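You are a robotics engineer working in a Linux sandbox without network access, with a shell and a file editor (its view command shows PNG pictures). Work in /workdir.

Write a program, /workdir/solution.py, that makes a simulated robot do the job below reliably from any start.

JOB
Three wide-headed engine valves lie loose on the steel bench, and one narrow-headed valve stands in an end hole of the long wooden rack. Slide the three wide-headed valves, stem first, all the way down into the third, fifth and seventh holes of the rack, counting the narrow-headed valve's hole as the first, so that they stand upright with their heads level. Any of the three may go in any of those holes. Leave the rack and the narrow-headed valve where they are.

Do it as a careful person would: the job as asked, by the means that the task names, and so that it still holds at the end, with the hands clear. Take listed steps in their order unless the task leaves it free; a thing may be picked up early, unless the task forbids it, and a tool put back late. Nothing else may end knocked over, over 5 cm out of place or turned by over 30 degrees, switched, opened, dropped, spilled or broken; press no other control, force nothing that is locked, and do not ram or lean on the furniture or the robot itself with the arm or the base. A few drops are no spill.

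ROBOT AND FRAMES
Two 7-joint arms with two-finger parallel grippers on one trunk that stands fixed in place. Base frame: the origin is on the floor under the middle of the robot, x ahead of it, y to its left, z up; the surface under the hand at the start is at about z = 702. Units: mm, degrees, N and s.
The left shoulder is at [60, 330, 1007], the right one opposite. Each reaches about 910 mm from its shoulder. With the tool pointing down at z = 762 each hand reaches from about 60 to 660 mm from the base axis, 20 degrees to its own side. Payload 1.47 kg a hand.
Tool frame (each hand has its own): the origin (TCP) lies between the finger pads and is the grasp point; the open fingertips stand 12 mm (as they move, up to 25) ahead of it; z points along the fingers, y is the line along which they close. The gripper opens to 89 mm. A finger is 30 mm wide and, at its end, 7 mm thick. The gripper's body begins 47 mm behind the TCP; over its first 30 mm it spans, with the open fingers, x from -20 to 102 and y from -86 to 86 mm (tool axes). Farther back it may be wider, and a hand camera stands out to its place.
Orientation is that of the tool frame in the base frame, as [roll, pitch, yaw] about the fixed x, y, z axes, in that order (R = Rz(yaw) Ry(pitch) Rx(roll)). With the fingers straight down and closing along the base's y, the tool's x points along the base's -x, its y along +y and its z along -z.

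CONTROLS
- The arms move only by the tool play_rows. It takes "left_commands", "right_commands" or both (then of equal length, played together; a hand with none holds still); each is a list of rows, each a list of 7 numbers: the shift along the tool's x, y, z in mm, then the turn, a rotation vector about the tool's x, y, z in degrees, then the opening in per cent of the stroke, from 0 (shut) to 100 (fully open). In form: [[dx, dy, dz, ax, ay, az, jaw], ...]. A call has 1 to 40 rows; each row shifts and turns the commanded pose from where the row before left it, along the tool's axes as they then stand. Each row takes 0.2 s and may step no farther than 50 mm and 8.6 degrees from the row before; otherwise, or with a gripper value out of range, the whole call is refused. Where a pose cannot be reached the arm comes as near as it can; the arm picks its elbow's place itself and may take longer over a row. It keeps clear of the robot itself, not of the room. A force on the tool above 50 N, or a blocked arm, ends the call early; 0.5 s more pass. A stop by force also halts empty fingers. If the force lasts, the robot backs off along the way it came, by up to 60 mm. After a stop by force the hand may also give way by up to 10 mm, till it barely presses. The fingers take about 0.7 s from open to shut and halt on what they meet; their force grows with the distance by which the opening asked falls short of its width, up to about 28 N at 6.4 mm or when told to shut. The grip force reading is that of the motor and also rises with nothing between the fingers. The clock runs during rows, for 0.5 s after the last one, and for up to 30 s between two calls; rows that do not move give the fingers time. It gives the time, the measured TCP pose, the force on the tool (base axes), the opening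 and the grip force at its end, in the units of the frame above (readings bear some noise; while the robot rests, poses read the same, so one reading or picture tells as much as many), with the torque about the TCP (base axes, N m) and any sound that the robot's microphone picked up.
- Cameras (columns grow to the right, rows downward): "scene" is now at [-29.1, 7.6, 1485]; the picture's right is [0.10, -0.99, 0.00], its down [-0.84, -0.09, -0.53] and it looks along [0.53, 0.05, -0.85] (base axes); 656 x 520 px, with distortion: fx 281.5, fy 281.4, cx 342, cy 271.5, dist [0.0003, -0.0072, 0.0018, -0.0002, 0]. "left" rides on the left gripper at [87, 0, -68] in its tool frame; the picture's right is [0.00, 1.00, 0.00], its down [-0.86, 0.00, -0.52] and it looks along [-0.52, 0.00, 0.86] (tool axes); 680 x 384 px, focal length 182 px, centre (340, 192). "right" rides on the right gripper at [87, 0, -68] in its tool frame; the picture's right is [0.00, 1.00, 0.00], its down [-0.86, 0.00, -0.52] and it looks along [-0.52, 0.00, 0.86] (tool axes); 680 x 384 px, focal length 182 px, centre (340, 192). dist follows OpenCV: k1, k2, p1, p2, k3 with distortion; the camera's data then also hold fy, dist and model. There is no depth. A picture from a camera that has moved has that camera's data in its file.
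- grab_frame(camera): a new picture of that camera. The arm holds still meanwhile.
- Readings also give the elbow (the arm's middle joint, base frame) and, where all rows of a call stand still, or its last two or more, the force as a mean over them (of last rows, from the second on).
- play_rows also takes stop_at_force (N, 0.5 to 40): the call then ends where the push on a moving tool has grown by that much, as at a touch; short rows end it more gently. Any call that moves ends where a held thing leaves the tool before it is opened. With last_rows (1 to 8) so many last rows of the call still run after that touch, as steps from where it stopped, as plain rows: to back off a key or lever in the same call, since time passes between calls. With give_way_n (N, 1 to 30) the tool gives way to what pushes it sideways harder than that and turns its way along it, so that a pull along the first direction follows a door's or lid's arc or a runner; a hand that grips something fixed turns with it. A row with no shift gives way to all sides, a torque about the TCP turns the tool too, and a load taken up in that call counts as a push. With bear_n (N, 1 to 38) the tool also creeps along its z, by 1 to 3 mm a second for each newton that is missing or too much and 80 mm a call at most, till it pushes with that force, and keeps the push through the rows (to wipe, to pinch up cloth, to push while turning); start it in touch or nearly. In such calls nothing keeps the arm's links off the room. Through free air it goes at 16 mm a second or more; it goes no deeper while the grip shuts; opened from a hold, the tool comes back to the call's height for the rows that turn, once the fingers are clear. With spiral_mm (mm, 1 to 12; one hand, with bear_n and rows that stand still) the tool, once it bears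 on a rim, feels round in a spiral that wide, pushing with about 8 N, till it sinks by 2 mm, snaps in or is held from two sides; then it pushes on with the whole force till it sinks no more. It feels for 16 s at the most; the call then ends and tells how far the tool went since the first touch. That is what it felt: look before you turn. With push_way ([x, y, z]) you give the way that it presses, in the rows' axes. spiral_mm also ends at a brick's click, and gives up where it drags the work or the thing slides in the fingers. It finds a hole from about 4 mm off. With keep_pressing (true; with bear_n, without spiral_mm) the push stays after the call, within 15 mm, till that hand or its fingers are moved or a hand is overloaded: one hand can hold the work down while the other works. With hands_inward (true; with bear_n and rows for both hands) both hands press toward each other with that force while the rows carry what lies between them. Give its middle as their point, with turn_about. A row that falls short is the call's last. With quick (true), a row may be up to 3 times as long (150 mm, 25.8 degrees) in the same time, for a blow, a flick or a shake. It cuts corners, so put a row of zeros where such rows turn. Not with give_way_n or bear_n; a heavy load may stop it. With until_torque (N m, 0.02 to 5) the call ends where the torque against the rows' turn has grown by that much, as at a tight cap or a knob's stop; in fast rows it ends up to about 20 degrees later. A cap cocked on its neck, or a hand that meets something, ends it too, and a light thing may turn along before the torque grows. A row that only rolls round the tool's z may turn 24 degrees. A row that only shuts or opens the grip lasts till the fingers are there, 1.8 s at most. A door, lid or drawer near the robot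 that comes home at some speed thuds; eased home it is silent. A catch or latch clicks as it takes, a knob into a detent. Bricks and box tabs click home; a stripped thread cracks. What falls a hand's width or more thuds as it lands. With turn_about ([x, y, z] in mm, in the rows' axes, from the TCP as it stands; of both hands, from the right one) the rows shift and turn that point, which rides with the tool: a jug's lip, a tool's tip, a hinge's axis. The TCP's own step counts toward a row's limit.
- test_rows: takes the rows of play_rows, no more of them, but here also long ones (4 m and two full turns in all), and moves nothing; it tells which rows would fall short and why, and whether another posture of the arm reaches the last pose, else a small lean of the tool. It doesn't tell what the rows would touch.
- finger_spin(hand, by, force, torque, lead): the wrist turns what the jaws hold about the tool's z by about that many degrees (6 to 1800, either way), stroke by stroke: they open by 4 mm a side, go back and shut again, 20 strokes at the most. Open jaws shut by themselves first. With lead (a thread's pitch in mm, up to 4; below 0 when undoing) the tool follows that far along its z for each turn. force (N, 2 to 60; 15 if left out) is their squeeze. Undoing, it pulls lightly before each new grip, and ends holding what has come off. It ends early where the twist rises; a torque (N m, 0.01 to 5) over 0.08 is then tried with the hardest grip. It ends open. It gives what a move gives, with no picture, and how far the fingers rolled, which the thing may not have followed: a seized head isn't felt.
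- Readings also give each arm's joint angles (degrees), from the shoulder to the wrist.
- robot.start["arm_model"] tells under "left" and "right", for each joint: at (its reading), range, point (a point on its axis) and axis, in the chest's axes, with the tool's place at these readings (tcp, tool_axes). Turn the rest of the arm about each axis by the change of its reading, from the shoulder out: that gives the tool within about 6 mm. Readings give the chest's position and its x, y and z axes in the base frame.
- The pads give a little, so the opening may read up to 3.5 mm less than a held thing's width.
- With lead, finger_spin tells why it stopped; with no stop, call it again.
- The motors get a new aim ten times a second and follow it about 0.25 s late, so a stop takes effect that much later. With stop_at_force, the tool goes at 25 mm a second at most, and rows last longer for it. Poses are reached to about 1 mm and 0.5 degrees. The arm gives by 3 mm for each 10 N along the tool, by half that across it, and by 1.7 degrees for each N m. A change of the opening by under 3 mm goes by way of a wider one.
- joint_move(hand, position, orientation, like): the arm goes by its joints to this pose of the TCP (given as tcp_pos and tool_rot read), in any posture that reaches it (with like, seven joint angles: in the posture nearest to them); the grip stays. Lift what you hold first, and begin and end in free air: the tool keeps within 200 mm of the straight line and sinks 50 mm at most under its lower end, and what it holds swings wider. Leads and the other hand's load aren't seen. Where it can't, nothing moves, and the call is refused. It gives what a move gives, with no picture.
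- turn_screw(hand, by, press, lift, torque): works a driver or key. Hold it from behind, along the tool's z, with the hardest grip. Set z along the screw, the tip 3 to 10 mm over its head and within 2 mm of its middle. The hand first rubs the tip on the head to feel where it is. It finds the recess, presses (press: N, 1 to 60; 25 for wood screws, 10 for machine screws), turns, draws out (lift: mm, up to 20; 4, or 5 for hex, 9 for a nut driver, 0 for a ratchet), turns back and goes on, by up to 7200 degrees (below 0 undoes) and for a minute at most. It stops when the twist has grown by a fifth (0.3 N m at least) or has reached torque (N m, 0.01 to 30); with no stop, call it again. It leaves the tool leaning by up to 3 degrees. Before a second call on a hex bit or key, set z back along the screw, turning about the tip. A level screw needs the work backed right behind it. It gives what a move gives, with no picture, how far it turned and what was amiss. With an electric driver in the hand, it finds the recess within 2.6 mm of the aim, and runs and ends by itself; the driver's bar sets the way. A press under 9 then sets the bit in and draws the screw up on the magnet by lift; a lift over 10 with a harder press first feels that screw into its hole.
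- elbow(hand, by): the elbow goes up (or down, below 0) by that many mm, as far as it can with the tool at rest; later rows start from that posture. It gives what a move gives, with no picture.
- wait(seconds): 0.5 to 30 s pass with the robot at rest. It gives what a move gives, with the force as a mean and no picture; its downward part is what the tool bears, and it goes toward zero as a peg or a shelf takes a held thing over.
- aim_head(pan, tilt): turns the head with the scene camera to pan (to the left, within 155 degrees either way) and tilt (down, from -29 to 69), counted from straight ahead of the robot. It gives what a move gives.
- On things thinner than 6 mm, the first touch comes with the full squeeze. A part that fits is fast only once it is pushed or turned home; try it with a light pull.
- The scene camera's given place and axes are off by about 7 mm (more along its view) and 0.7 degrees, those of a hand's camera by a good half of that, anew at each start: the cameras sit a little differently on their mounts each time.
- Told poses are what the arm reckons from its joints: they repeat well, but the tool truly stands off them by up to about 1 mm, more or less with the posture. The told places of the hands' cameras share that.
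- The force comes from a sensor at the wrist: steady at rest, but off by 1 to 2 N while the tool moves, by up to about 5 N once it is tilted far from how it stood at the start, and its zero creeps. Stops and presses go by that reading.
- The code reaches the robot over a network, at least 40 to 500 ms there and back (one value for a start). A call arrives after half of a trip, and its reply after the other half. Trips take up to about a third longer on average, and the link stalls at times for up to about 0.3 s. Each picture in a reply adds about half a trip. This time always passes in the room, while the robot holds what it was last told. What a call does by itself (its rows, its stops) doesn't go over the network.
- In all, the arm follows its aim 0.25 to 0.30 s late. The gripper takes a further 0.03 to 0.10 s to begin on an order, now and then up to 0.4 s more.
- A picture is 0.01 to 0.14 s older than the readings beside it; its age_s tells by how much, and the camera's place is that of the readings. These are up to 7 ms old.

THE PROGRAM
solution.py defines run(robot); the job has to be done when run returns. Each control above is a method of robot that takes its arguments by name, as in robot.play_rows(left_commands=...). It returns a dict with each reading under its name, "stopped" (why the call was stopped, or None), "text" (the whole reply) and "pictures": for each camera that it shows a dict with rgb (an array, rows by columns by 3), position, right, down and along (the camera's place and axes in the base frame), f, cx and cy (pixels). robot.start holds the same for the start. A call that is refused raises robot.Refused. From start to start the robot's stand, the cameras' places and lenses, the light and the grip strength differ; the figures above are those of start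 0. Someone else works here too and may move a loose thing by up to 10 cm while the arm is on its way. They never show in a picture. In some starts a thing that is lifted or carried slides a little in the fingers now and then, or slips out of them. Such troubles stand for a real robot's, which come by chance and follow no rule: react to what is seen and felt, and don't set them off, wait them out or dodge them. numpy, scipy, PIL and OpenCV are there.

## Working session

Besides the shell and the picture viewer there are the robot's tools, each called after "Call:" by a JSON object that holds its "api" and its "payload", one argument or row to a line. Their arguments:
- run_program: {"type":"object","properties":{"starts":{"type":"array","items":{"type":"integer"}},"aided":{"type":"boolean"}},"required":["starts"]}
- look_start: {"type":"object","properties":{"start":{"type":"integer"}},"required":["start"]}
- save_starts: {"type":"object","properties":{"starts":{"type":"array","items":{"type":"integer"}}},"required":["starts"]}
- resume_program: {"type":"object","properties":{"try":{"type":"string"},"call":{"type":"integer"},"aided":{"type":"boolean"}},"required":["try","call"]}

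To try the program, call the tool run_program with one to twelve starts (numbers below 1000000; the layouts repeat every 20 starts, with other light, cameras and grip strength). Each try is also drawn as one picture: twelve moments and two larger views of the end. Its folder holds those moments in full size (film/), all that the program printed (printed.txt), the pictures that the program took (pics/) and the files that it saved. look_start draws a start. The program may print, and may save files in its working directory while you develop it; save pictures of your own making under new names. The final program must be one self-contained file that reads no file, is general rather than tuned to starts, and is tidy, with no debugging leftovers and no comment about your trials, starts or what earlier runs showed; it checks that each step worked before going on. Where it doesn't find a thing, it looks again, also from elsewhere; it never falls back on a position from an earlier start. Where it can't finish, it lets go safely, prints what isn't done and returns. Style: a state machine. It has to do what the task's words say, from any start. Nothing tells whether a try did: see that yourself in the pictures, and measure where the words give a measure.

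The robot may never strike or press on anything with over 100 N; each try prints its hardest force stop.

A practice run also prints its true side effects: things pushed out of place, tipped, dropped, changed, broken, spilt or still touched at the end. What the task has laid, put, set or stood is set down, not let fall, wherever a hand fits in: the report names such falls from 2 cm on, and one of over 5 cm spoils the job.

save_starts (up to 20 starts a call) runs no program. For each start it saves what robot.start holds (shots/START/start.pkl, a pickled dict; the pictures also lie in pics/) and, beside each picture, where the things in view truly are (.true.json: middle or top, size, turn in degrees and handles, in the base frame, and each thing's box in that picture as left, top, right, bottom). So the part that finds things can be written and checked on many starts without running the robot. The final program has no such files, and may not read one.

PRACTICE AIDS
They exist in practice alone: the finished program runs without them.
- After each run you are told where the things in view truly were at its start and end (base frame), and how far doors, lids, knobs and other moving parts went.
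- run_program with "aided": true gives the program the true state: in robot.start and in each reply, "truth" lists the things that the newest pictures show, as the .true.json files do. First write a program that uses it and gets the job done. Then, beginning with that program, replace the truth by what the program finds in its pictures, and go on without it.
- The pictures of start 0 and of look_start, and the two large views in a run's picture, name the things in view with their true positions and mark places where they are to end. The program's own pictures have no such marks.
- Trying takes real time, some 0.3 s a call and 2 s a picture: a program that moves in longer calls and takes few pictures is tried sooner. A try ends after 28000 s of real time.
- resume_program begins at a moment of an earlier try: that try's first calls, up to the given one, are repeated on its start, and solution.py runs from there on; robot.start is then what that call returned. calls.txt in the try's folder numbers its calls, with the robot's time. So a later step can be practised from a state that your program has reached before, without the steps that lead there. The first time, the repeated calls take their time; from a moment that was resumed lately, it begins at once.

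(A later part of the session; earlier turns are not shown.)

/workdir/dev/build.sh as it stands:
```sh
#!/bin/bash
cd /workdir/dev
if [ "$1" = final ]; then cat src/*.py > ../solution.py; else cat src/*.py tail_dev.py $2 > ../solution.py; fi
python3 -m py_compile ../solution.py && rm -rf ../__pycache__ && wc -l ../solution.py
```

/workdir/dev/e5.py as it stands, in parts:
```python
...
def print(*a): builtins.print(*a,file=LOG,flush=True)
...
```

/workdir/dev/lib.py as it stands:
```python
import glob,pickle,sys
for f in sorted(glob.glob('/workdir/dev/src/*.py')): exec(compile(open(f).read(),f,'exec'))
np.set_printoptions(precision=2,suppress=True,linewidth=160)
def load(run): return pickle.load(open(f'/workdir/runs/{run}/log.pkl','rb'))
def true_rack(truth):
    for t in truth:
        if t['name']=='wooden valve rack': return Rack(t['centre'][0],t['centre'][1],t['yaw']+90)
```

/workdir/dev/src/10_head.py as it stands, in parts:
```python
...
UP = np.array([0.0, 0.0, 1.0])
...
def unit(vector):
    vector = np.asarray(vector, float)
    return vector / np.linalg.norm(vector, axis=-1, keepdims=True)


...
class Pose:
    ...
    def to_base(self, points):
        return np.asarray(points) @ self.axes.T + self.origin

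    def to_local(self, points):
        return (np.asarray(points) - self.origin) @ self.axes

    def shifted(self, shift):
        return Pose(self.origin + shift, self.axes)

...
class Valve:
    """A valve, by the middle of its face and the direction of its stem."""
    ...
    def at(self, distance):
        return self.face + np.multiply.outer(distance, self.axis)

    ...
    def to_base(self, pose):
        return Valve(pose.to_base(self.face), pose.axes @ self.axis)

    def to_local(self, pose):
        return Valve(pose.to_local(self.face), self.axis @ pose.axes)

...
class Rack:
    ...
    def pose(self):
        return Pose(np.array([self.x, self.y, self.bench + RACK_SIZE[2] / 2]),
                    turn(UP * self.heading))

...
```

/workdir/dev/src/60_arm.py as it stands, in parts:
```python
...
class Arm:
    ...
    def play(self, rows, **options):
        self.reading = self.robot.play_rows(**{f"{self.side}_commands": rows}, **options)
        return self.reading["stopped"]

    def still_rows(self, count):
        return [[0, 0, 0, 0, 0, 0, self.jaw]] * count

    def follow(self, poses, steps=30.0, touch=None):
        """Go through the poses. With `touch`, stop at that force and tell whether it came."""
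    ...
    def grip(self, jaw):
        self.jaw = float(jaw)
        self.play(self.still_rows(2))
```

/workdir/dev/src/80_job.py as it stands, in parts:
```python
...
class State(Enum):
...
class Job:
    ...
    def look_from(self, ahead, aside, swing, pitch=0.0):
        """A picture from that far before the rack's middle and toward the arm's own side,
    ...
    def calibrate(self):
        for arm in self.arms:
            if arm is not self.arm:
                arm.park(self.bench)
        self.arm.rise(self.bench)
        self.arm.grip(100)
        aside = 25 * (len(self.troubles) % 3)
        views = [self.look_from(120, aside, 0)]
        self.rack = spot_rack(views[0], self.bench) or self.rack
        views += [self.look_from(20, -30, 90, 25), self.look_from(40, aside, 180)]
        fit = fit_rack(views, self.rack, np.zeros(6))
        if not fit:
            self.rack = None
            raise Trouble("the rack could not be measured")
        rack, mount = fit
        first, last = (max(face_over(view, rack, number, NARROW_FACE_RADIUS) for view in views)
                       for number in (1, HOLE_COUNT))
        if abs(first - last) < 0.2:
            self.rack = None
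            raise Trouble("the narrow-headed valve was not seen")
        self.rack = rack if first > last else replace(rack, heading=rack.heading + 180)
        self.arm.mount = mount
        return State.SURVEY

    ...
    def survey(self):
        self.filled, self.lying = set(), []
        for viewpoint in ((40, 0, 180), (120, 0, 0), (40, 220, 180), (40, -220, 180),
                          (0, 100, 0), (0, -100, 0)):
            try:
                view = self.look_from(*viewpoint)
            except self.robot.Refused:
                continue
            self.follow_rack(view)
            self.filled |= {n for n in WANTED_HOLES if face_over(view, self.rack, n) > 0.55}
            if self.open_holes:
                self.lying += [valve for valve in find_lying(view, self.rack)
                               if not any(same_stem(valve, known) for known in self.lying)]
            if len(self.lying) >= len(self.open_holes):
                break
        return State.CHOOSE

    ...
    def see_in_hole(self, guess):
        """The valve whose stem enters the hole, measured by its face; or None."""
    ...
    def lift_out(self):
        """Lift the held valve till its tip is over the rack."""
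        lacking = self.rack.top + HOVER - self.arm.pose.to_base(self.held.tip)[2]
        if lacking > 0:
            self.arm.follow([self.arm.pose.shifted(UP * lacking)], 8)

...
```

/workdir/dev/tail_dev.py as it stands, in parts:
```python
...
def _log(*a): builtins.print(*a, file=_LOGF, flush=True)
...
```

```bash
cd /workdir; cut -c1-210 runs/008_start1/log.txt; echo; cut -c1-210 runs/008_start4/log.txt
```

```text
0 locate>CALIBRATE p0-0 cpu0 
15 calibrate>SURVEY p1-3 cpu1 right rack 530.8 48.2 270.2 701.2 mount [-0.9  1.6 -1.2 -0.3 -0.1 -0.4]
18 survey>CHOOSE p4-4 cpu2 filled [] lying [404.2  46.5]h2 [405.6 166.9]h4 [405.2 -72.3]h3
   test: right hand would fall short: row 18 (row 18: the arm would meet the robot's body; short by 2.0 mm and 4.0 degrees; another posture
30 inspect>GRASP p5-5 cpu2 [403.3 -70.7] h2 roll 0 jaw 36 hole 7 true [404.0, -73.0, 714.0] t83
38 take>RAISE p6-6 cpu0 face [36.4  0.   3.5] tip [-93.6   0.   20.4] mid [402.3 -70.6 716. ] tilt 82.7 true [404.0, -70.0, 714.0] t83
46 turn_upright>CARRY p7-6 cpu0  J [ 82  67 -28 153  35 -95  42]
49 carry>ALIGN p7-7 cpu0 face [35.8  0.9  4.9] tip [-94.3   1.4  20.5] mid [530.9 -72.1 841.7] tilt 0.2 true [532.0, -71.0, 840.0] t0
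51 align>INSERT p8-9 cpu0 face [36.   1.2  5. ] tip [-94.1   1.7  20.6] mid [529.9 -73.7 841.5] tilt 0.3 true [531.0, -72.0, 840.0] t0 mouth [530.  -74.1] off [-1.2 -2.3]
   stop: stopped in row 27 (right hand): the force on the tool changed by as much as was asked; the [520.3, -76.6, 807.5] [0.8, -0.2, 0.5]
58 insert>RELEASE p10-10 cpu0 face [35.3  1.3  5.3] tip [-94.7   1.6  21.6] mid [529.6 -73.6 776.4] tilt 0.1 true [530.0, -72.0, 776.0] t0 J [ 78  76 -44 138  23 -86  50]
64 release>SURVEY p11-11 cpu0 true [529.0, -72.0, 775.0] t0
76 survey>CHOOSE p12-13 cpu6 filled [7] lying [404.6  47.5]h2 [406. 167.]h3
85 inspect>GRASP p14-14 cpu2 [403.5  48.9] h2 roll 0 jaw 36 hole 5 true [404.0, 47.0, 714.0] t83
94 take>RAISE p15-15 cpu0 face [35.3  0.   3.3] tip [-94.6   0.   19.9] mid [403.5  48.3 716. ] tilt 82.7 true [404.0, 48.0, 714.0] t83
102 turn_upright>CARRY p16-15 cpu0  J [   7   48   54  145 -147  102  148]
105 carry>ALIGN p16-16 cpu0 face [35.6  0.9  4.9] tip [-94.5   1.5  20.3] mid [531.3  23.4 840.8] tilt 0.2 true [532.0, 25.0, 840.0] t1
107 align>INSERT p17-18 cpu0 face [35.3  1.2  4.8] tip [-94.8   1.5  20.2] mid [529.   22.2 842.5] tilt 0.3 true [530.0, 24.0, 842.0] t0 mouth [529.1  22. ] off [-1.8 -2.2]
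   stop: stopped in row 27 (right hand): the force on the tool changed by as much as was asked; the [521.2, 21.4, 806.7] [0.8, -0.3, 0.4]
114 insert>RELEASE p19-19 cpu0 face [36.1  1.   4.4] tip [-94.1   1.2  18.7] mid [529.3  22.6 776.5] tilt 0.4 true [531.0, 24.0, 776.0] t0 J [  -2   49   48  135 -161   88  146]
120 release>SURVEY p20-20 cpu0 true [531.0, 25.0, 775.0] t0
132 survey>CHOOSE p21-22 cpu5 filled [5, 7] lying [405.1 166.9]h3
140 inspect>GRASP p23-23 cpu2 [403.6 168.9] h2 roll 0 jaw 36 hole 3 true [404.0, 167.0, 714.0] t83
149 take>RAISE p24-24 cpu0 face [36.8  0.   3.2] tip [-93.2   0.   19.8] mid [402.6 169.  716. ] tilt 82.7 true [404.0, 169.0, 714.0] t83
158 turn_upright>CARRY p25-24 cpu0  J [  37   47   38  121 -133   90  148]
161 carry>ALIGN p25-25 cpu1 face [36.4  1.1  4.5] tip [-93.7   1.7  20. ] mid [530.  118.6 842.3] tilt 0.2 true [531.0, 121.0, 841.0] t0
163 align>INSERT p26-27 cpu0 face [36.2  1.2  5. ] tip [-93.9   1.5  20.1] mid [529.2 118.1 841.6] tilt 0.1 true [530.0, 120.0, 841.0] t0 mouth [528.9 117.9] off [-1.6 -2.3]
   stop: stopped in row 27 (right hand): the force on the tool changed by as much as was asked; the [520.4, 117.6, 806.2] [1.2, -0.2, 0.1]
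170 insert>RELEASE p28-28 cpu0 face [36.3  1.1  4.6] tip [-93.9   2.   19.6] mid [529.2 118.4 776.2] tilt 0.3 true [530.0, 121.0, 776.0] t0 J [  27   46   31  118 -145   80  151]
176 release>SURVEY p29-29 cpu0 true [527.0, 117.0, 776.0] t5
188 survey>CHOOSE p30-31 cpu3 filled [3, 5, 7] lying 
188 choose>FINISH p32-31 cpu0 

0 locate>CALIBRATE p0-0 cpu0 
15 calibrate>SURVEY p1-3 cpu1 right rack 530.1 47.3 270.2 700.8 mount [ 2.6  2.  -5.7 -0.3 -0.1 -0.2]
18 survey>CHOOSE p4-4 cpu3 filled [] lying [404.7  46.7]h2 [405.7 166.1]h3 [404.9 -74.1]h2
   test: right hand would fall short: row 18 (row 18: the arm would meet the robot's body; short by 2.0 mm and 4.0 degrees; another posture
30 inspect>GRASP p5-5 cpu2 [403.1 -73.1] h2 roll 0 jaw 36 hole 7 true [404.0, -73.0, 714.0] t83
40 take>RAISE p6-6 cpu0 face [36.4 -0.   3.5] tip [-93.5   0.   20. ] mid [403.1 -73.  715.6] tilt 82.7 true [404.0, -73.0, 714.0] t83
48 turn_upright>CARRY p7-6 cpu0  J [ 84  68 -29 153  36 -94  44]
51 carry>ALIGN p7-7 cpu0 face [36.2  0.9  5.5] tip [-93.9   1.4  20.1] mid [530.6 -73.3 843. ] tilt 0.3 true [531.0, -72.0, 842.0] t1
52 align>INSERT p8-9 cpu0 face [35.8  0.5  5.2] tip [-94.4   0.8  20. ] mid [529.7 -74.3 841.3] tilt 0.3 true [531.0, -73.0, 841.0] t0 mouth [529.6 -74.1] off [-0.8 -1.4]
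   stop: stopped in row 26 (right hand): the force on the tool changed by as much as was asked; the [521.2, -76.4, 806.5] [-0.1, 1.1, 0.0]
60 insert>RELEASE p10-10 cpu0 face [36.2  1.   4.8] tip [-94.1   1.6  18.8] mid [529.5 -73.8 776.5] tilt 0.1 true [531.0, -72.0, 776.0] t1 J [ 79  79 -44 138  25 -85  52]
66 release>SURVEY p11-11 cpu0 true [530.0, -75.0, 776.0] t4
79 survey>CHOOSE p12-13 cpu5 filled [7] lying [404.3  46.8]h3 [405.6 165.7]h4
87 inspect>GRASP p14-14 cpu2 [403.7  47. ] h2 roll 0 jaw 36 hole 5 true [404.0, 47.0, 714.0] t83
97 take>RAISE p15-15 cpu0 face [35.9 -0.   3.5] tip [-94.1   0.   19.7] mid [403.7  47.1 715.6] tilt 82.7 true [404.0, 47.0, 714.0] t83
   stop: stopped in row 18 (right hand): the held thing left the tool; the commanded pose is now th [388.7, 43.5, 764.7] [-0.9, -0.5, 0.6]
102 turn_upright TROUBLE the valve slipped out of the fingers pics 16-15
104 recover>SURVEY p16-15 cpu0 
116 survey>CHOOSE p16-17 cpu6 filled [7] lying [405.2 165.2]h3 [396.3  17.3]h-67
126 inspect>GRASP p18-18 cpu2 [396.2  20.2] h-67 roll 0 jaw 36 hole 5 true [396.0, 20.0, 714.0] t83
135 take>RAISE p19-19 cpu0 face [35.8  0.   3.4] tip [-94.1   0.   20.3] mid [396.1  20.2 715.6] tilt 82.7 true [396.0, 20.0, 714.0] t83
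142 turn_upright>CARRY p20-19 cpu0  J [   5   50   56  145 -149  103  146]
144 carry>ALIGN p20-20 cpu0 face [35.4  0.6  5.2] tip [-94.8   1.1  19.8] mid [530.2  23.6 841.5] tilt 0.0 true [531.0, 25.0, 841.0] t0
146 align>INSERT p21-22 cpu0 face [35.1  1.1  6. ] tip [-95.1   1.3  20.4] mid [529.9  22.5 841.5] tilt 0.1 true [530.0, 24.0, 842.0] t0 mouth [529.5  22. ] off [-0.6 -1.3]
   stop: stopped in row 27 (right hand): the force on the tool changed by as much as was asked; the [519.6, 20.3, 806.5] [0.1, 0.8, -0.1]
154 insert>RELEASE p23-23 cpu0 face [35.3  0.6  5.5] tip [-94.9   0.7  20.7] mid [529.3  22.3 775.5] tilt 0.7 true [530.0, 23.0, 776.0] t1 J [  -4   51   49  136 -163   90  144]
160 release>SURVEY p24-24 cpu0 true [527.0, 22.0, 776.0] t3
172 survey>CHOOSE p25-26 cpu5 filled [5, 7] lying [405.8 165.9]h3
181 inspect>GRASP p27-27 cpu2 [403.5 167.3] h2 roll 0 jaw 36 hole 3 true [404.0, 167.0, 714.0] t83
190 take>RAISE p28-28 cpu0 face [36.3  0.   3.7] tip [-93.6   0.   20.6] mid [402.5 167.  715.6] tilt 82.7 true [404.0, 167.0, 714.0] t83
   stop: stopped in row 12 (right hand): the held thing left the tool; the commanded pose is now th [379.5, 167.5, 747.1] [-0.1, -0.6, 2.0]
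194 turn_upright TROUBLE the valve slipped out of the fingers pics 29-28
196 recover>SURVEY p29-28 cpu0 
   REFUSED joint_move it found no way there; nothing moved
224 survey>CHOOSE p29-32 cpu12 filled [5, 7] lying [400.7 151.1]h-39
235 inspect>GRASP p33-33 cpu2 [401.5 152.3] h-38 roll 0 jaw 36 hole 3 true [402.0, 152.0, 714.0] t83
244 take>RAISE p34-34 cpu0 face [35.8  0.   3.5] tip [-94.2   0.   20. ] mid [401.3 151.9 715.6] tilt 82.7 true [402.0, 152.0, 714.0] t83
251 turn_upright>CARRY p35-34 cpu0  J [  33   50   42  121 -136   93  146]
254 carry>ALIGN p35-35 cpu0 face [35.9  0.7  5.3] tip [-94.3   1.2  20.1] mid [531.  113.8 841.7] tilt 0.3 true [532.0, 115.0, 841.0] t1
256 align>INSERT p36-37 cpu0 face [34.7  1.1  6.1] tip [-95.5   1.3  20.2] mid [529.3 118.1 841.1] tilt 0.3 true [530.0, 120.0, 842.0] t1 mouth [529.3 117.8] off [-2.7  3. ]
   stop: stopped in row 28 (right hand): the force on the tool changed by as much as was asked; the [520.5, 116.5, 806.5] [-0.4, 1.2, -0.3]
263 insert>RELEASE p38-38 cpu0 face [35.1  1.1  5.5] tip [-95.2   1.1  19.1] mid [529.5 117.7 775.4] tilt 0.2 true [531.0, 119.0, 776.0] t1 J [  22   49   36  119 -148   83  148]
269 release>SURVEY p39-39 cpu0 true [531.0, 119.0, 775.0] t0
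282 survey>CHOOSE p40-41 cpu3 filled [3, 5, 7] lying 
282 choose>FINISH p42-41 cpu0 
```

```bash
cd /workdir/dev; cat > t_rel.py <<'E'
exec(open('/workdir/dev/lib.py').read())
ims=[]
for run in sys.argv[1:]:
    L=load(run)
    for i,e in enumerate(L):
        if e['tag'] in('insert','release'):
            h=e['cam']; p=np.array(e['state'][h+'_tcp_pos'])
            t=min([t for t in e['reply']['truth'] if t['name']=='inlet valve'],key=lambda t:np.linalg.norm(t['centre']-p))
            print(run,i,e['tag'],t['centre'],t['tilt'],p,e['state'][h+'_tool_rot'],e['state'][h+'_ft_force'],e['state'][h+'_opening'])
L=load(sys.argv[1]); cv2.imwrite('/tmp/m.png',np.vstack([np.hstack([L[i]['pic']['rgb'][...,::-1] for i in r]) for r in ((1,2),(3,12),(28,29))]))
E
python3 t_rel.py 008_start1 008_start4; grep -n "" ../runs/008_start1/calls.txt | sed -n 24,42p | cut -c1-150
```

```text
008_start1 10 insert [530.0, -72.0, 776.0] 0 [520.3 -76.6 807.5] [-177.9, -82.9, 23.2] [0.6, 0.0, 0.3] 7.2
008_start1 11 release [529.0, -72.0, 776.0] 0 [520.3 -76.6 807.5] [-178.0, -82.9, 23.2] [0.5, -0.2, -0.1] 31.9
008_start1 19 insert [531.0, 24.0, 776.0] 0 [521.2  21.4 806.7] [-177.5, -83.4, 12.7] [0.7, -0.2, 0.5] 7.2
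008_start1 20 release [531.0, 25.0, 775.0] 0 [520.   21.4 806.9] [-177.5, -83.4, 12.7] [0.6, -0.4, 0.2] 31.9
008_start1 28 insert [530.0, 121.0, 776.0] 0 [520.4 117.6 806.2] [-179.1, -83.4, 14.3] [0.9, -0.1, 0.1] 7.2
008_start1 29 release [527.0, 117.0, 776.0] 5 [519.4 117.9 806.5] [-179.1, -83.4, 14.3] [0.6, -0.2, -0.3] 31.9
008_start4 10 insert [531.0, -72.0, 776.0] 1 [521.2 -76.5 806.5] [-177.1, -83.9, 22.3] [-0.1, 1.2, -0.1] 7.2
008_start4 11 release [530.0, -75.0, 776.0] 4 [521.2 -76.4 806.5] [-177.2, -83.9, 22.3] [-0.3, 0.9, -0.5] 31.9
008_start4 23 insert [530.0, 23.0, 776.0] 1 [519.6  20.3 806.5] [-179.7, -84.0, 14.9] [0.0, 0.6, -0.2] 7.2
008_start4 24 release [527.0, 22.0, 776.0] 3 [519.6  20.3 806.4] [-179.7, -84.0, 14.9] [-0.4, 0.9, -0.3] 31.9
008_start4 38 insert [531.0, 119.0, 776.0] 1 [520.4 116.5 806.5] [178.0, -84.0, 17.2] [-0.4, 0.8, -0.2] 7.2
008_start4 39 release [531.0, 119.0, 775.0] 0 [520.4 116.5 806.5] [178.0, -84.0, 17.2] [-0.3, 1.0, -0.1] 31.9
24:24 31.6 s test_rows
25:25 32.9 s play_rows
26:26 36.3 s play_rows
27:27 36.5 s grab_frame
28:28 38.0 s play_rows
29:29 46.1 s play_rows
30:30 46.2 s grab_frame
31:31 48.9 s play_rows
32:32 49.0 s grab_frame
33:33 50.6 s play_rows
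34:34 50.7 s grab_frame
35:35 56.9 s play_rows
36:36 58.0 s play_rows
37:37 58.1 s grab_frame
38:38 59.5 s play_rows
39:39 59.6 s grab_frame
40:40 61.6 s play_rows
41:41 63.5 s play_rows
42:42 67.4 s joint_move
```

View /tmp/m.png

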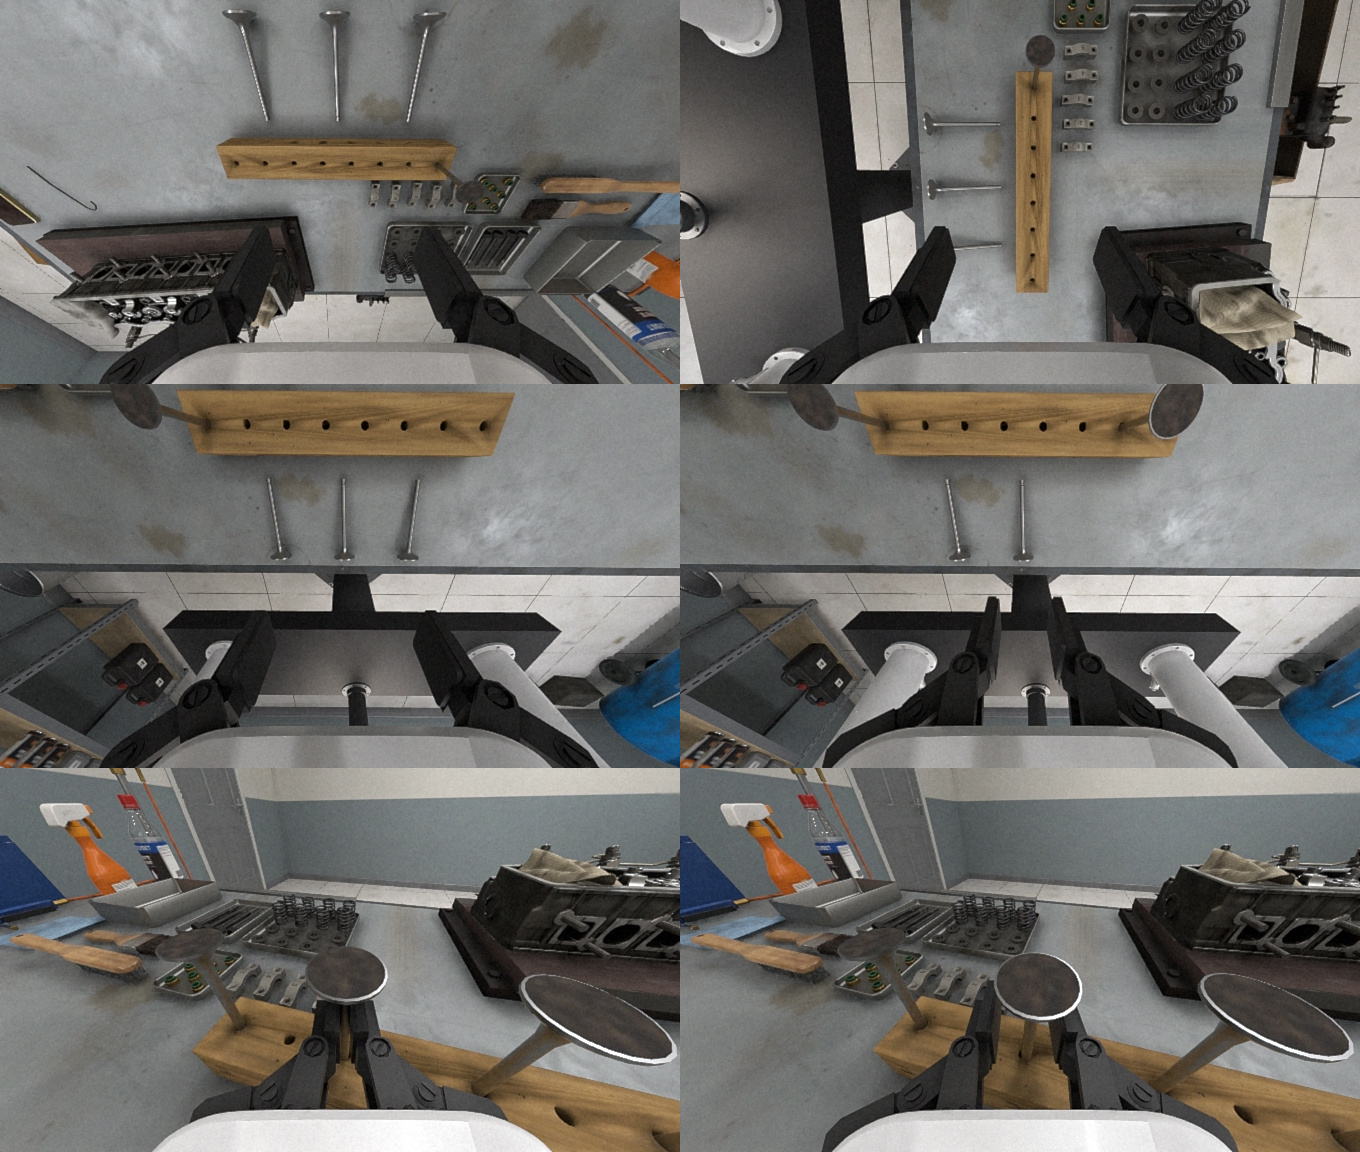

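```bash
cd /workdir/dev; python3 - <<'E'
p='src/80_job.py'; s=open(p).read()
s=s.replace("self.look_from(40, aside, 180)]","self.look_from(0, aside, 180)]").replace("self.look_from(120, aside, 0)]","self.look_from(130, aside, 0)]")
s=s.replace("""((40, 0, 180), (120, 0, 0), (40, 220, 180), (40, -220, 180),
                          (0, 100, 0), (0, -100, 0))""","""((-5, 0, 180), (140, 0, 0), (10, 220, 180), (10, -220, 180),
                          (0, 100, 0), (0, -100, 0))""")
open(p,'w').write(s)
E
cat > x_release.py <<'E'

def _release(self):
    arm=self.arm; P=self.robot; k=self.__dict__.setdefault('k',0); self.k+=1
    if k==0: self.nominal=self.held
    def tr():
        t=min([t for t in P.truth if t['name']=='inlet valve'],key=lambda t:np.linalg.norm(t['centre']-arm.pose.origin)); return f"{t['centre']} t{t['tilt']}"
    var=k%5; p0=arm.pose.origin; before=tr(); est=self.held.to_base(arm.pose)
    def hold(j,n): arm.jaw=float(j); arm.play(arm.still_rows(n))
    if var==1: hold(12,6)
    if var==2: arm.follow([arm.pose.shifted(UP*1.5)],1); hold(0,2)
    if var==3: hold(7,4); hold(12,6)
    if var==4: arm.follow([arm.pose.shifted(UP*1.5)],1); hold(12,6)
    mid=tr(); o=arm.opening
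    hold(36,5)
    valve=self.see_in_hole(self.held.to_base(arm.pose))
    _log('VAR',var,'est',est.axis[:2]*57.3,'|',before,'|',mid,o,'|',tr(),'est',valve and (valve.axis[:2]*57.3).round(1),'moved',arm.pose.origin-p0)
    if k>=29: return State.FINISH
    held=valve.to_local(arm.pose)
    shift=(held.at(36)-self.nominal.at(36))*(1,0,1)
    arm.follow([arm.pose.shifted(arm.pose.axes@shift)],3)
    arm.grip(0)
    held=valve.to_local(arm.pose); self.held=Valve(held.face*(1,0,1),unit(held.axis*(1,0,1)))
    self.lift_out()
    return State.ALIGN
Job.release=_release
Job.finish=lambda s:None
E
./build.sh dev x_release.py
```

```text
1389 ../solution.py
```

Call:
{"api": "run_program", "payload": {
  "starts": [1,3],
  "aided": true
}}

```text
start 1: the program ran to its end; ended at 696 s after 434 calls; force stops 0; side effects: none; picture: runs/009_start1/film.png
truly, at the start (base frame, mm): inlet valve middle [404.0, 167.0, 714.0], turned -64.0 degrees; rack hole 3 top [530.0, 120.0, 710.0], turned 180.0 degrees; inlet valve middle [404.0, 47.0, 714.0], turned -64.0 degrees; rack hole 5 top [530.0, 24.0, 710.0], turned 180.0 degrees; inlet valve middle [404.0, -73.0, 714.0], turned -64.0 degrees; rack hole 7 top [530.0, -72.0, 710.0], turned 180.0 degrees; exhaust valve middle [530.0, 216.0, 775.0], turned 180.0 degrees; wooden valve rack middle [530.0, 48.0, 727.0], turned 180.0 degrees; cream rag middle [802.0, -121.0, 838.0], its own corners [[813.0, -70.0, 820.0], [744.0, -95.0, 843.0], [789.0, -161.0, 815.0], [851.0, -125.0, 834.0]], 53% lying open; cam bearing cap middle [618.0, 251.0, 713.0], turned -179.0 degrees; valve stem seal middle [584.0, 346.0, 712.0], turned 180.0 degrees; cam bearing cap middle [615.0, 293.0, 713.0], turned -178.0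 degrees; cam bearing cap middle [613.0, 209.0, 713.0], turned 179.0 degrees; cam bearing cap middle [617.0, 167.0, 713.0], turned 179.0 degrees; valve stem seal middle [615.0, 346.0, 712.0], turned 180.0 degrees; valve stem seal middle [599.0, 370.0, 712.0], turned 180.0 degrees
truly, at the end (base frame, mm): inlet valve middle [404.0, 167.0, 714.0], turned -64.0 degrees; rack hole 3 top [530.0, 120.0, 710.0], turned -180.0 degrees; inlet valve middle [404.0, 47.0, 714.0], turned -64.0 degrees; rack hole 5 top [530.0, 24.0, 710.0], turned -180.0 degrees; inlet valve middle [532.0, -72.0, 775.0], turned -177.0 degrees; rack hole 7 top [531.0, -72.0, 710.0], turned -180.0 degrees; wooden valve rack middle [530.0, 48.0, 727.0], turned -180.0 degrees; cam bearing cap middle [615.0, 125.0, 713.0], turned 180.0 degrees; cam bearing cap middle [617.0, 167.0, 713.0], turned 179.0 degrees; cream rag middle [802.0, -121.0, 838.0], its own corners [[813.0, -70.0, 820.0], [744.0, -95.0, 843.0], [789.0, -161.0, 815.0], [851.0, -125.0, 834.0]], 53% lying open; exhaust valve middle [530.0, 216.0, 775.0], turned -180.0 degrees; cam bearing cap middle [613.0, 209.0, 713.0], turned 179.0 degrees; second valve guide middle [832.0, -169.0, 839.0], slid to 0.0 (shut 0.0, open 1.0); valve stem seal middle [584.0, 394.0, 712.0], turned 180.0 degrees; third valve guide middle [837.0, -217.0, 839.0], slid to 0.0 (shut 0.0, open 1.0); wire brush middle [580.0, 575.0, 722.0], turned -90.0 degrees
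truly, parts that move: second valve guide slides from 0 (shut) to 1 (open) mm: 0 at the start, 0 to 0 on the way, 0 at the end; third valve guide slides from 0 (shut) to 1 (open) mm: 0 at the start, 0 to 0 on the way, 0 at the end

start 3: the program ran to its end; ended at 610 s after 395 calls; force stops 0; side effects: none; picture: runs/009_start3/film.png
truly, at the start (base frame, mm): inlet valve middle [354.0, 67.0, 714.0], turned -64.0 degrees; rack hole 3 top [480.0, 20.0, 710.0], turned 180.0 degrees; inlet valve middle [354.0, -53.0, 714.0], turned -64.0 degrees; rack hole 5 top [480.0, -76.0, 710.0], turned 180.0 degrees; inlet valve middle [354.0, -173.0, 714.0], turned -64.0 degrees; rack hole 7 top [480.0, -172.0, 710.0], turned 180.0 degrees; exhaust valve middle [480.0, 116.0, 775.0], turned 180.0 degrees; cam bearing cap middle [563.0, 109.0, 713.0], turned 179.0 degrees; cam bearing cap middle [567.0, 67.0, 713.0], turned 179.0 degrees; cam bearing cap middle [568.0, 151.0, 713.0], turned -179.0 degrees; cam bearing cap middle [565.0, 25.0, 713.0], turned 180.0 degrees; cam bearing cap middle [565.0, 193.0, 713.0], turned -178.0 degrees; valve stem seal middle [534.0, 246.0, 712.0], turned 180.0 degrees; wooden valve rack middle [480.0, -52.0, 727.0], turned 180.0 degrees; valve stem seal middle [565.0, 246.0, 712.0], turned 180.0 degrees; spring retainer middle [670.0, 92.0, 710.0], turned 180.0 degrees
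truly, at the end (base frame, mm): inlet valve middle [477.0, 21.0, 776.0], turned 142.0 degrees; rack hole 3 top [480.0, 20.0, 710.0], turned -180.0 degrees; inlet valve middle [354.0, 67.0, 714.0], turned -64.0 degrees; rack hole 5 top [480.0, -76.0, 710.0], turned -180.0 degrees; inlet valve middle [354.0, -173.0, 714.0], turned -64.0 degrees; rack hole 7 top [480.0, -172.0, 710.0], turned -180.0 degrees; exhaust valve middle [480.0, 116.0, 775.0], turned -180.0 degrees; wooden valve rack middle [480.0, -52.0, 727.0], turned -180.0 degrees; cam bearing cap middle [565.0, 25.0, 713.0], turned 180.0 degrees; cam bearing cap middle [567.0, 67.0, 713.0], turned 179.0 degrees; cam bearing cap middle [563.0, 109.0, 713.0], turned 179.0 degrees; cam bearing cap middle [568.0, 151.0, 713.0], turned -179.0 degrees; cam bearing cap middle [565.0, 193.0, 713.0], turned -178.0 degrees; spring retainer middle [670.0, 92.0, 710.0], turned 180.0 degrees; spring retainer middle [668.0, 137.0, 710.0], turned 180.0 degrees; valve stem seal middle [534.0, 246.0, 712.0], turned 180.0 degrees
truly, parts that move: fourth valve guide slides from 0 (shut) to 1 (open) mm: 0 at the start, 0 to 0 on the way, 0 at the end; fifth valve guide slides from 0 (shut) to 1 (open) mm: 0 at the start, 0 to 0 on the way, 0 at the end
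```

```bash
cd /workdir; for s in 1 3; do grep VAR runs/009_start$s/log.txt | sort -s -k2,2 | sed 's/\.0,/,/g; s/\.0\]/]/g' | cut -c1-170; echo; done; grep -v "VAR\|align>INSERT\|insert>RELEASE\|release>ALIGN\|stop: stopped in row 2" runs/009_start3/log.txt | cut -c1-200
```

```text
VAR 0 est [0.1 0.5] | [530, -73, 776] t0 | [530, -73, 776] t0 7.6 | [530, -72, 775] t0 est [-0.1 -0.1] moved [0. 0. 0.]
VAR 0 est [-0.1 -0.3] | [531, -72, 775] t0 | [531, -72, 775] t0 7.2 | [531, -71, 775] t0 est [-0.1 -0.5] moved [-0.1  0.   0. ]
VAR 0 est [-0.6  0.3] | [531, -72, 776] t0 | [531, -72, 776] t0 7.2 | [533, -71, 776] t2 est [-2.7 -1.4] moved [0. 0. 0.]
VAR 0 est [-0.1  0.4] | [530, -72, 776] t0 | [530, -72, 776] t0 7.2 | [530, -72, 775] t0 est [-0.4  0.8] moved [0. 0. 0.]
VAR 0 est [-0.2  0.2] | [531, -72, 776] t0 | [531, -72, 776] t0 7.2 | [532, -72, 775] t0 est [-0.6 -0.1] moved [0.1 0.  0.1]
VAR 0 est [-0.3 -0.1] | [532, -72, 776] t0 | [532, -72, 776] t0 7.2 | [532, -72, 775] t0 est [-0.5 -0.2] moved [0. 0. 0.]
VAR 1 est [-0.5  0.1] | [531, -72, 776] t0 | [531, -72, 775] t0 10.4 | [531, -72, 775] t0 est [-0.5 -0.3] moved [0.  0.  0.1]
VAR 1 est [-0.   0.1] | [531, -71, 776] t0 | [531, -71, 775] t0 10.4 | [531, -71, 775] t0 est [-0.3 -0.5] moved [0. 0. 0.]
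VAR 1 est [-0.5  0.3] | [531, -73, 775] t0 | [532, -73, 775] t0 10.1 | [532, -73, 775] t0 est [-0.6  0.4] moved [0.  0.8 0.1]
VAR 1 est [-0.1  0.8] | [530, -72, 776] t1 | [529, -72, 776] t2 10.4 | [527, -71, 776] t4 est [ 3.6 -0.7] moved [0. 0. 0.]
VAR 1 est [-0.4  0.3] | [532, -73, 776] t0 | [532, -73, 775] t0 10.4 | [532, -73, 775] t0 est [-0.8  0.6] moved [0.  0.  0.1]
VAR 1 est [-0.4 -0.2] | [531, -71, 775] t0 | [531, -71, 775] t0 10.1 | [531, -71, 775] t0 est [-0.3 -0.1] moved [0. 0. 0.]
VAR 2 est [-0.   0.2] | [531, -72, 776] t0 | [530, -72, 777] t0 7.6 | [531, -72, 775] t0 est [-0.1 -0.3] moved [-0.2 -0.1  1.1]
VAR 2 est [-0.1  0. ] | [530, -72, 776] t0 | [530, -72, 777] t0 7.2 | [531, -72, 775] t0 est [-0.3 -0.2] moved [0.2 0.1 1.4]
VAR 2 est [-0.3 -0.1] | [531, -71, 776] t0 | [531, -71, 777] t0 7.2 | [527, -73, 776] t5 est [4.3 2.2] moved [-0.1 -0.1  1.1]
VAR 2 est [-0.3  0.4] | [531, -72, 776] t1 | [531, -72, 777] t1 7.2 | [527, -70, 776] t5 est [ 4.8 -2.1] moved [-0.2  0.   1.6]
VAR 2 est [-0.3  0.2] | [531, -73, 776] t0 | [531, -73, 776] t0 7.2 | [531, -73, 775] t0 est [-0.7  0.4] moved [0.4 0.2 1.3]
VAR 2 est [-0.2  0.2] | [531, -72, 775] t0 | [531, -73, 777] t0 7.2 | [531, -72, 775] t0 est [-0.3  0.3] moved [-0.2 -0.3  1.5]
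VAR 3 est [-0.3  0.1] | [531, -72, 776] t0 | [531, -71, 775] t0 11.2 | [531, -71, 775] t0 est [-0.3 -0.3] moved [-0.9 -0.2 -0.1]
VAR 3 est [-0.5  0.2] | [531, -72, 776] t0 | [531, -72, 775] t0 11.2 | [531, -72, 775] t0 est [-0.4 -0.1] moved [ 0.  -0.1  0. ]
VAR 3 est [-0.4  0.5] | [531, -73, 776] t0 | [527, -74, 776] t4 11.2 | [527, -74, 776] t4 est [4.1 3. ] moved [-0.2  0.3 -0.5]
VAR 3 est [ 0.2 -0.1] | [531, -71, 776] t1 | [527, -75, 776] t5 10.8 | [527, -75, 776] t5 est [4.1 4.1] moved [ 0.1 -0.2  0. ]
VAR 3 est [-0.4  0.1] | [531, -72, 775] t0 | [532, -72, 775] t0 11.2 | [532, -72, 775] t0 est [-0.6 -0.1] moved [ 0.  -0.1 -0.1]
VAR 3 est [-0.1 -0.2] | [531, -71, 776] t0 | [531, -71, 775] t0 10.8 | [531, -71, 775] t0 est [-0.3 -0.8] moved [0.  0.1 0. ]
VAR 4 est [-0.   0.3] | [530, -72, 776] t0 | [531, -72, 775] t0 10.1 | [531, -72, 775] t0 est [-0.4  0. ] moved [0.  0.  1.3]
VAR 4 est [0.1 0.1] | [531, -72, 776] t0 | [527, -74, 776] t4 10.4 | [527, -74, 776] t4 est [3.8 2.9] moved [0.2 0.1 1.3]
VAR 4 est [-0.3  0.4] | [531, -73, 776] t1 | [529, -73, 776] t2 10.1 | [527, -71, 776] t4 est [ 4.4 -1.6] moved [-0.2 -0.1  1.4]
VAR 4 est [-0.3 -0.1] | [531, -71, 776] t0 | [531, -71, 775] t0 10.1 | [531, -71, 775] t0 est [-0.2 -0.6] moved [-0.4  0.1  1.8]
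VAR 4 est [-0.3 -0. ] | [532, -72, 776] t0 | [532, -72, 775] t0 10.4 | [532, -72, 775] t0 est [-0.7  0.1] moved [-0.3 -0.2  1.1]
VAR 4 est [-0.3  0. ] | [532, -72, 776] t0 | [532, -72, 775] t0 10.4 | [532, -72, 775] t0 est [-0.4 -0.2] moved [0.  0.2 1.5]

VAR 0 est [0.  0.2] | [479, 20, 776] t0 | [479, 20, 776] t0 7.2 | [479, 20, 775] t0 est [-0.4  0.1] moved [0. 0. 0.]
VAR 0 est [0.2 0.4] | [480, 19, 776] t1 | [480, 19, 776] t1 7.2 | [477, 23, 776] t5 est [ 2.8 -4. ] moved [0.1 0.2 0.1]
VAR 0 est [-0.1  0.3] | [480, 19, 776] t1 | [480, 19, 776] t1 7.2 | [480, 19, 775] t0 est [-0.9  0.4] moved [-0.2  0.3 -0.1]
VAR 0 est [0.2 0.1] | [479, 20, 776] t1 | [479, 20, 776] t1 7.2 | [480, 19, 775] t0 est [-0.8  0.4] moved [0. 0. 0.]
VAR 0 est [-0.   0.1] | [479, 20, 776] t0 | [479, 20, 776] t0 7.2 | [480, 19, 775] t0 est [-0.6  0.5] moved [ 0.  -0.1  0. ]
VAR 0 est [0.3 0.1] | [479, 21, 776] t1 | [479, 21, 776] t1 7.2 | [477, 21, 776] t3 est [2.9 0.6] moved [0. 0. 0.]
VAR 1 est [0.3 0.1] | [479, 19, 776] t1 | [479, 19, 776] t0 10.4 | [480, 19, 775] t0 est [-0.4  0.6] moved [0. 0. 0.]
VAR 1 est [ 0.3 -0.1] | [479, 20, 776] t1 | [480, 20, 775] t0 10.4 | [480, 20, 775] t0 est [-0.6  0.3] moved [0. 0. 0.]
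VAR 1 est [-0.1  0.3] | [479, 19, 776] t0 | [480, 19, 775] t0 10.4 | [480, 19, 775] t0 est [-0.6  0.5] moved [0. 0. 0.]
VAR 1 est [0.5 0.1] | [478, 19, 776] t1 | [479, 19, 775] t0 10.4 | [480, 19, 775] t0 est [-0.5  0.6] moved [0. 0. 0.]
VAR 1 est [-0.2 -0. ] | [480, 19, 776] t1 | [481, 19, 775] t0 10.4 | [481, 19, 775] t0 est [-1.   0.6] moved [0. 0. 0.]
VAR 1 est [0.2 0.2] | [480, 20, 776] t1 | [481, 20, 775] t0 10.1 | [481, 20, 775] t0 est [-0.9  0.4] moved [0.  0.  0.1]
VAR 2 est [ 0.1 -0.3] | [479, 20, 776] t1 | [479, 20, 776] t1 7.2 | [480, 20, 775] t0 est [-0.7  0.1] moved [-0.1 -0.2  1.8]
VAR 2 est [0.2 0. ] | [479, 20, 776] t1 | [479, 20, 777] t1 7.2 | [477, 17, 776] t4 est [2.7 4. ] moved [-0.3  0.1  1.5]
VAR 2 est [0.2 0. ] | [480, 19, 776] t1 | [480, 19, 777] t1 7.2 | [481, 19, 775] t0 est [-0.9  0.5] moved [-0.1 -0.1  1.5]
VAR 2 est [-0.2  0.2] | [480, 19, 776] t1 | [480, 19, 776] t1 7.2 | [481, 18, 775] t0 est [-1.   0.8] moved [ 0.1 -0.1  1. ]
VAR 2 est [0.3 0. ] | [479, 20, 776] t1 | [479, 20, 777] t1 7.2 | [480, 19, 775] t0 est [-0.7  0.6] moved [ 0.  -0.3  1.3]
VAR 2 est [0.1 0.2] | [480, 20, 776] t1 | [480, 20, 776] t1 7.2 | [481, 19, 775] t0 est [-0.8  0.5] moved [0.1 0.2 0.8]
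VAR 3 est [0.1 0.3] | [479, 19, 776] t0 | [483, 19, 776] t3 11.2 | [483, 19, 776] t3 est [-4.2  1.2] moved [ 0.   0.  -0.1]
VAR 3 est [0.3 0.3] | [479, 20, 776] t1 | [477, 20, 776] t3 10.8 | [477, 20, 776] t3 est [ 2.4 -0.3] moved [0. 0. 0.]
VAR 3 est [-0.1  0.1] | [480, 19, 776] t1 | [480, 19, 775] t0 11.2 | [480, 19, 775] t0 est [-0.6  0.5] moved [-0.1  0.1 -0.2]
VAR 3 est [0.3 0.4] | [479, 19, 776] t1 | [480, 19, 775] t0 11.2 | [480, 19, 775] t0 est [-0.6  0.5] moved [-0.1  0.   0. ]
VAR 3 est [0.3 0.2] | [480, 19, 776] t1 | [480, 19, 775] t0 11.2 | [480, 19, 775] t0 est [-0.6  0.5] moved [-0.1  0.2  0.1]
VAR 3 est [ 0. -0.] | [480, 20, 776] t1 | [477, 21, 776] t3 10.8 | [477, 21, 776] t3 est [ 2.4 -0.7] moved [-0.4  0.2  0.2]
VAR 4 est [0.  0.3] | [480, 20, 776] t1 | [481, 20, 775] t0 10.4 | [481, 20, 775] t0 est [-1.   0.3] moved [-0.3  0.3  1.3]
VAR 4 est [0.3 0.3] | [479, 20, 776] t1 | [477, 21, 776] t3 10.4 | [477, 21, 776] t3 est [ 2.4 -0.7] moved [0.  0.2 0.9]
VAR 4 est [ 0.4 -0. ] | [479, 20, 776] t1 | [480, 20, 775] t0 10.1 | [480, 20, 775] t0 est [-0.5  0.1] moved [-0.2 -0.1  1.5]
VAR 4 est [0.3 0. ] | [479, 20, 776] t1 | [481, 19, 775] t0 10.4 | [481, 19, 775] t0 est [-0.8  0.4] moved [0.2 0.  0.9]
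VAR 4 est [0.2 0.1] | [478, 20, 776] t1 | [479, 20, 775] t0 10.4 | [479, 20, 775] t0 est [-0.4  0.2] moved [ 0.  -0.1  1.2]
VAR 4 est [-0.2  0.2] | [481, 19, 776] t1 | [477, 21, 776] t5 10.4 | [477, 21, 776] t5 est [ 3.9 -1.5] moved [-0.1 -0.1  1.2]

0 locate>CALIBRATE p0-0 cpu0 
20 calibrate>SURVEY p1-3 cpu1 left rack 480.1 -53.3 269.9 701.5 mount [-0.8 -1.1  0.8  0.1 -0.2 -0.4]
23 survey>CHOOSE p4-4 cpu2 filled [] lying [355.2 -53.3]h2 [356.   66.6]h2 [ 355.3 -173.7]h2
   test: left hand would fall short: row 15, 16, 17, 18, 21, 22, 23 (row 15: the arm would meet the robot's body; short by 5.0 mm and 14.0 
   test: left hand would fall short: row 17, 18, 19, 21, 22, 23 (row 17: the arm would meet the robot's body; short by 4.0 mm and 6.0 degre
   test: left hand would fall short: row 17, 18, 23 (row 17: the arm would meet the robot's body; short by 2.0 mm and 3.0 degrees; another 
   test: left hand would fall short: row 18, 19, 24 (row 18: the arm would meet the robot's body; short by 2.0 mm and 4.0 degrees; another 
   test: left hand would fall short: row 16, 17, 18, 20, 21, 22 (row 16: the arm would meet the robot's body; short by 3.0 mm and 7.0 degre
   test: left hand would fall short: row 15, 16, 17, 18, 19, 20, 21, 22, 23, 24 (row 15: the arm would meet the robot's body; short by 3.0 
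   test: left hand would fall short: row 24 (row 24: the arm would meet the robot's body; short by 37.0 mm and 0.0 degrees; another posture
   test: left hand would fall short: row 13, 14, 15, 16, 17, 18, 19, 20, 21, 22 (row 13: joint 5, 7 at its end (1 is at the shoulder); shor
   test: left hand would fall short: row 16 (row 16: the arm would meet the robot's body; short by 2.0 mm and 4.0 degrees; another posture 
   test: left hand would fall short: row 10, 11, 12, 13, 14, 15, 16, 17, 18, 19, 20, 21, 22, 23, 24, 25 (row 10: joint 7 at its end (1 is a
   test: left hand would fall short: row 10, 11, 12, 13, 14, 15, 16, 17, 18, 19, 20, 21, 22, 23, 24, 25 (row 10: joint 7 at its end (1 is a
   test: left hand would fall short: row 10, 11, 12, 13, 14, 15, 16, 17, 18, 19, 20, 21, 22, 23, 24 (row 10: joint 7 at its end (1 is at th
   test: left hand would fall short: row 10, 11, 12, 13, 14, 15, 16, 17, 18, 19, 20, 21, 22, 23, 24 (row 10: joint 7 at its end (1 is at th
   test: left hand would fall short: row 10, 11, 12, 13, 14, 15, 16, 17, 18, 19, 20, 21, 22, 23, 24, 25, 26 (row 10: joint 7 at its end (1 
   test: left hand would fall short: row 10, 11, 12, 13, 14, 15, 16, 17, 18, 19, 20, 21, 22, 23, 24, 25 (row 10: joint 7 at its end (1 is a
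   test: left hand would fall short: row 10, 11, 12, 13, 14, 15, 16, 17, 18, 19, 20, 21, 22, 23, 24, 25, 26 (row 10: joint 7 at its end (1 
   test: left hand would fall short: row 10, 11, 12, 13, 14, 15, 16, 17, 18, 19, 20, 21, 22, 23, 24 (row 10: joint 7 at its end (1 is at th
   test: left hand would fall short: row 10, 11, 12, 13, 14, 15, 16, 17, 18, 19, 20, 21, 22, 23, 24, 25, 26 (row 10: joint 7 at its end (1 
40 inspect>CHOOSE p5-5 cpu2 [352.5  66.3] h3 roll 0 jaw 36 hole 3 true [354.0, 67.0, 714.0] t83
46 inspect>GRASP p6-6 cpu2 [352.4 -54.5] h2 roll 0 jaw 36 hole 3 true [354.0, -53.0, 714.0] t83
54 take>RAISE p7-7 cpu0 face [36.2  0.   3.5] tip [-93.7   0.   20.1] mid [352.4 -54.  716.3] tilt 82.7 true [354.0, -54.0, 714.0] t83
63 turn_upright>CARRY p8-7 cpu0  J [  12   51   58  147 -142  110  149]
66 carry>ALIGN p8-8 cpu0 face [35.7 -0.7  6.4] tip [-94.5  -0.5  21.1] mid [480.3  19.3 842.1] tilt 0.3 true [482.0, 19.0, 842.0] t1
610 release>FINISH p113-113 cpu0 true [477.0, 21.0, 776.0] t5
```

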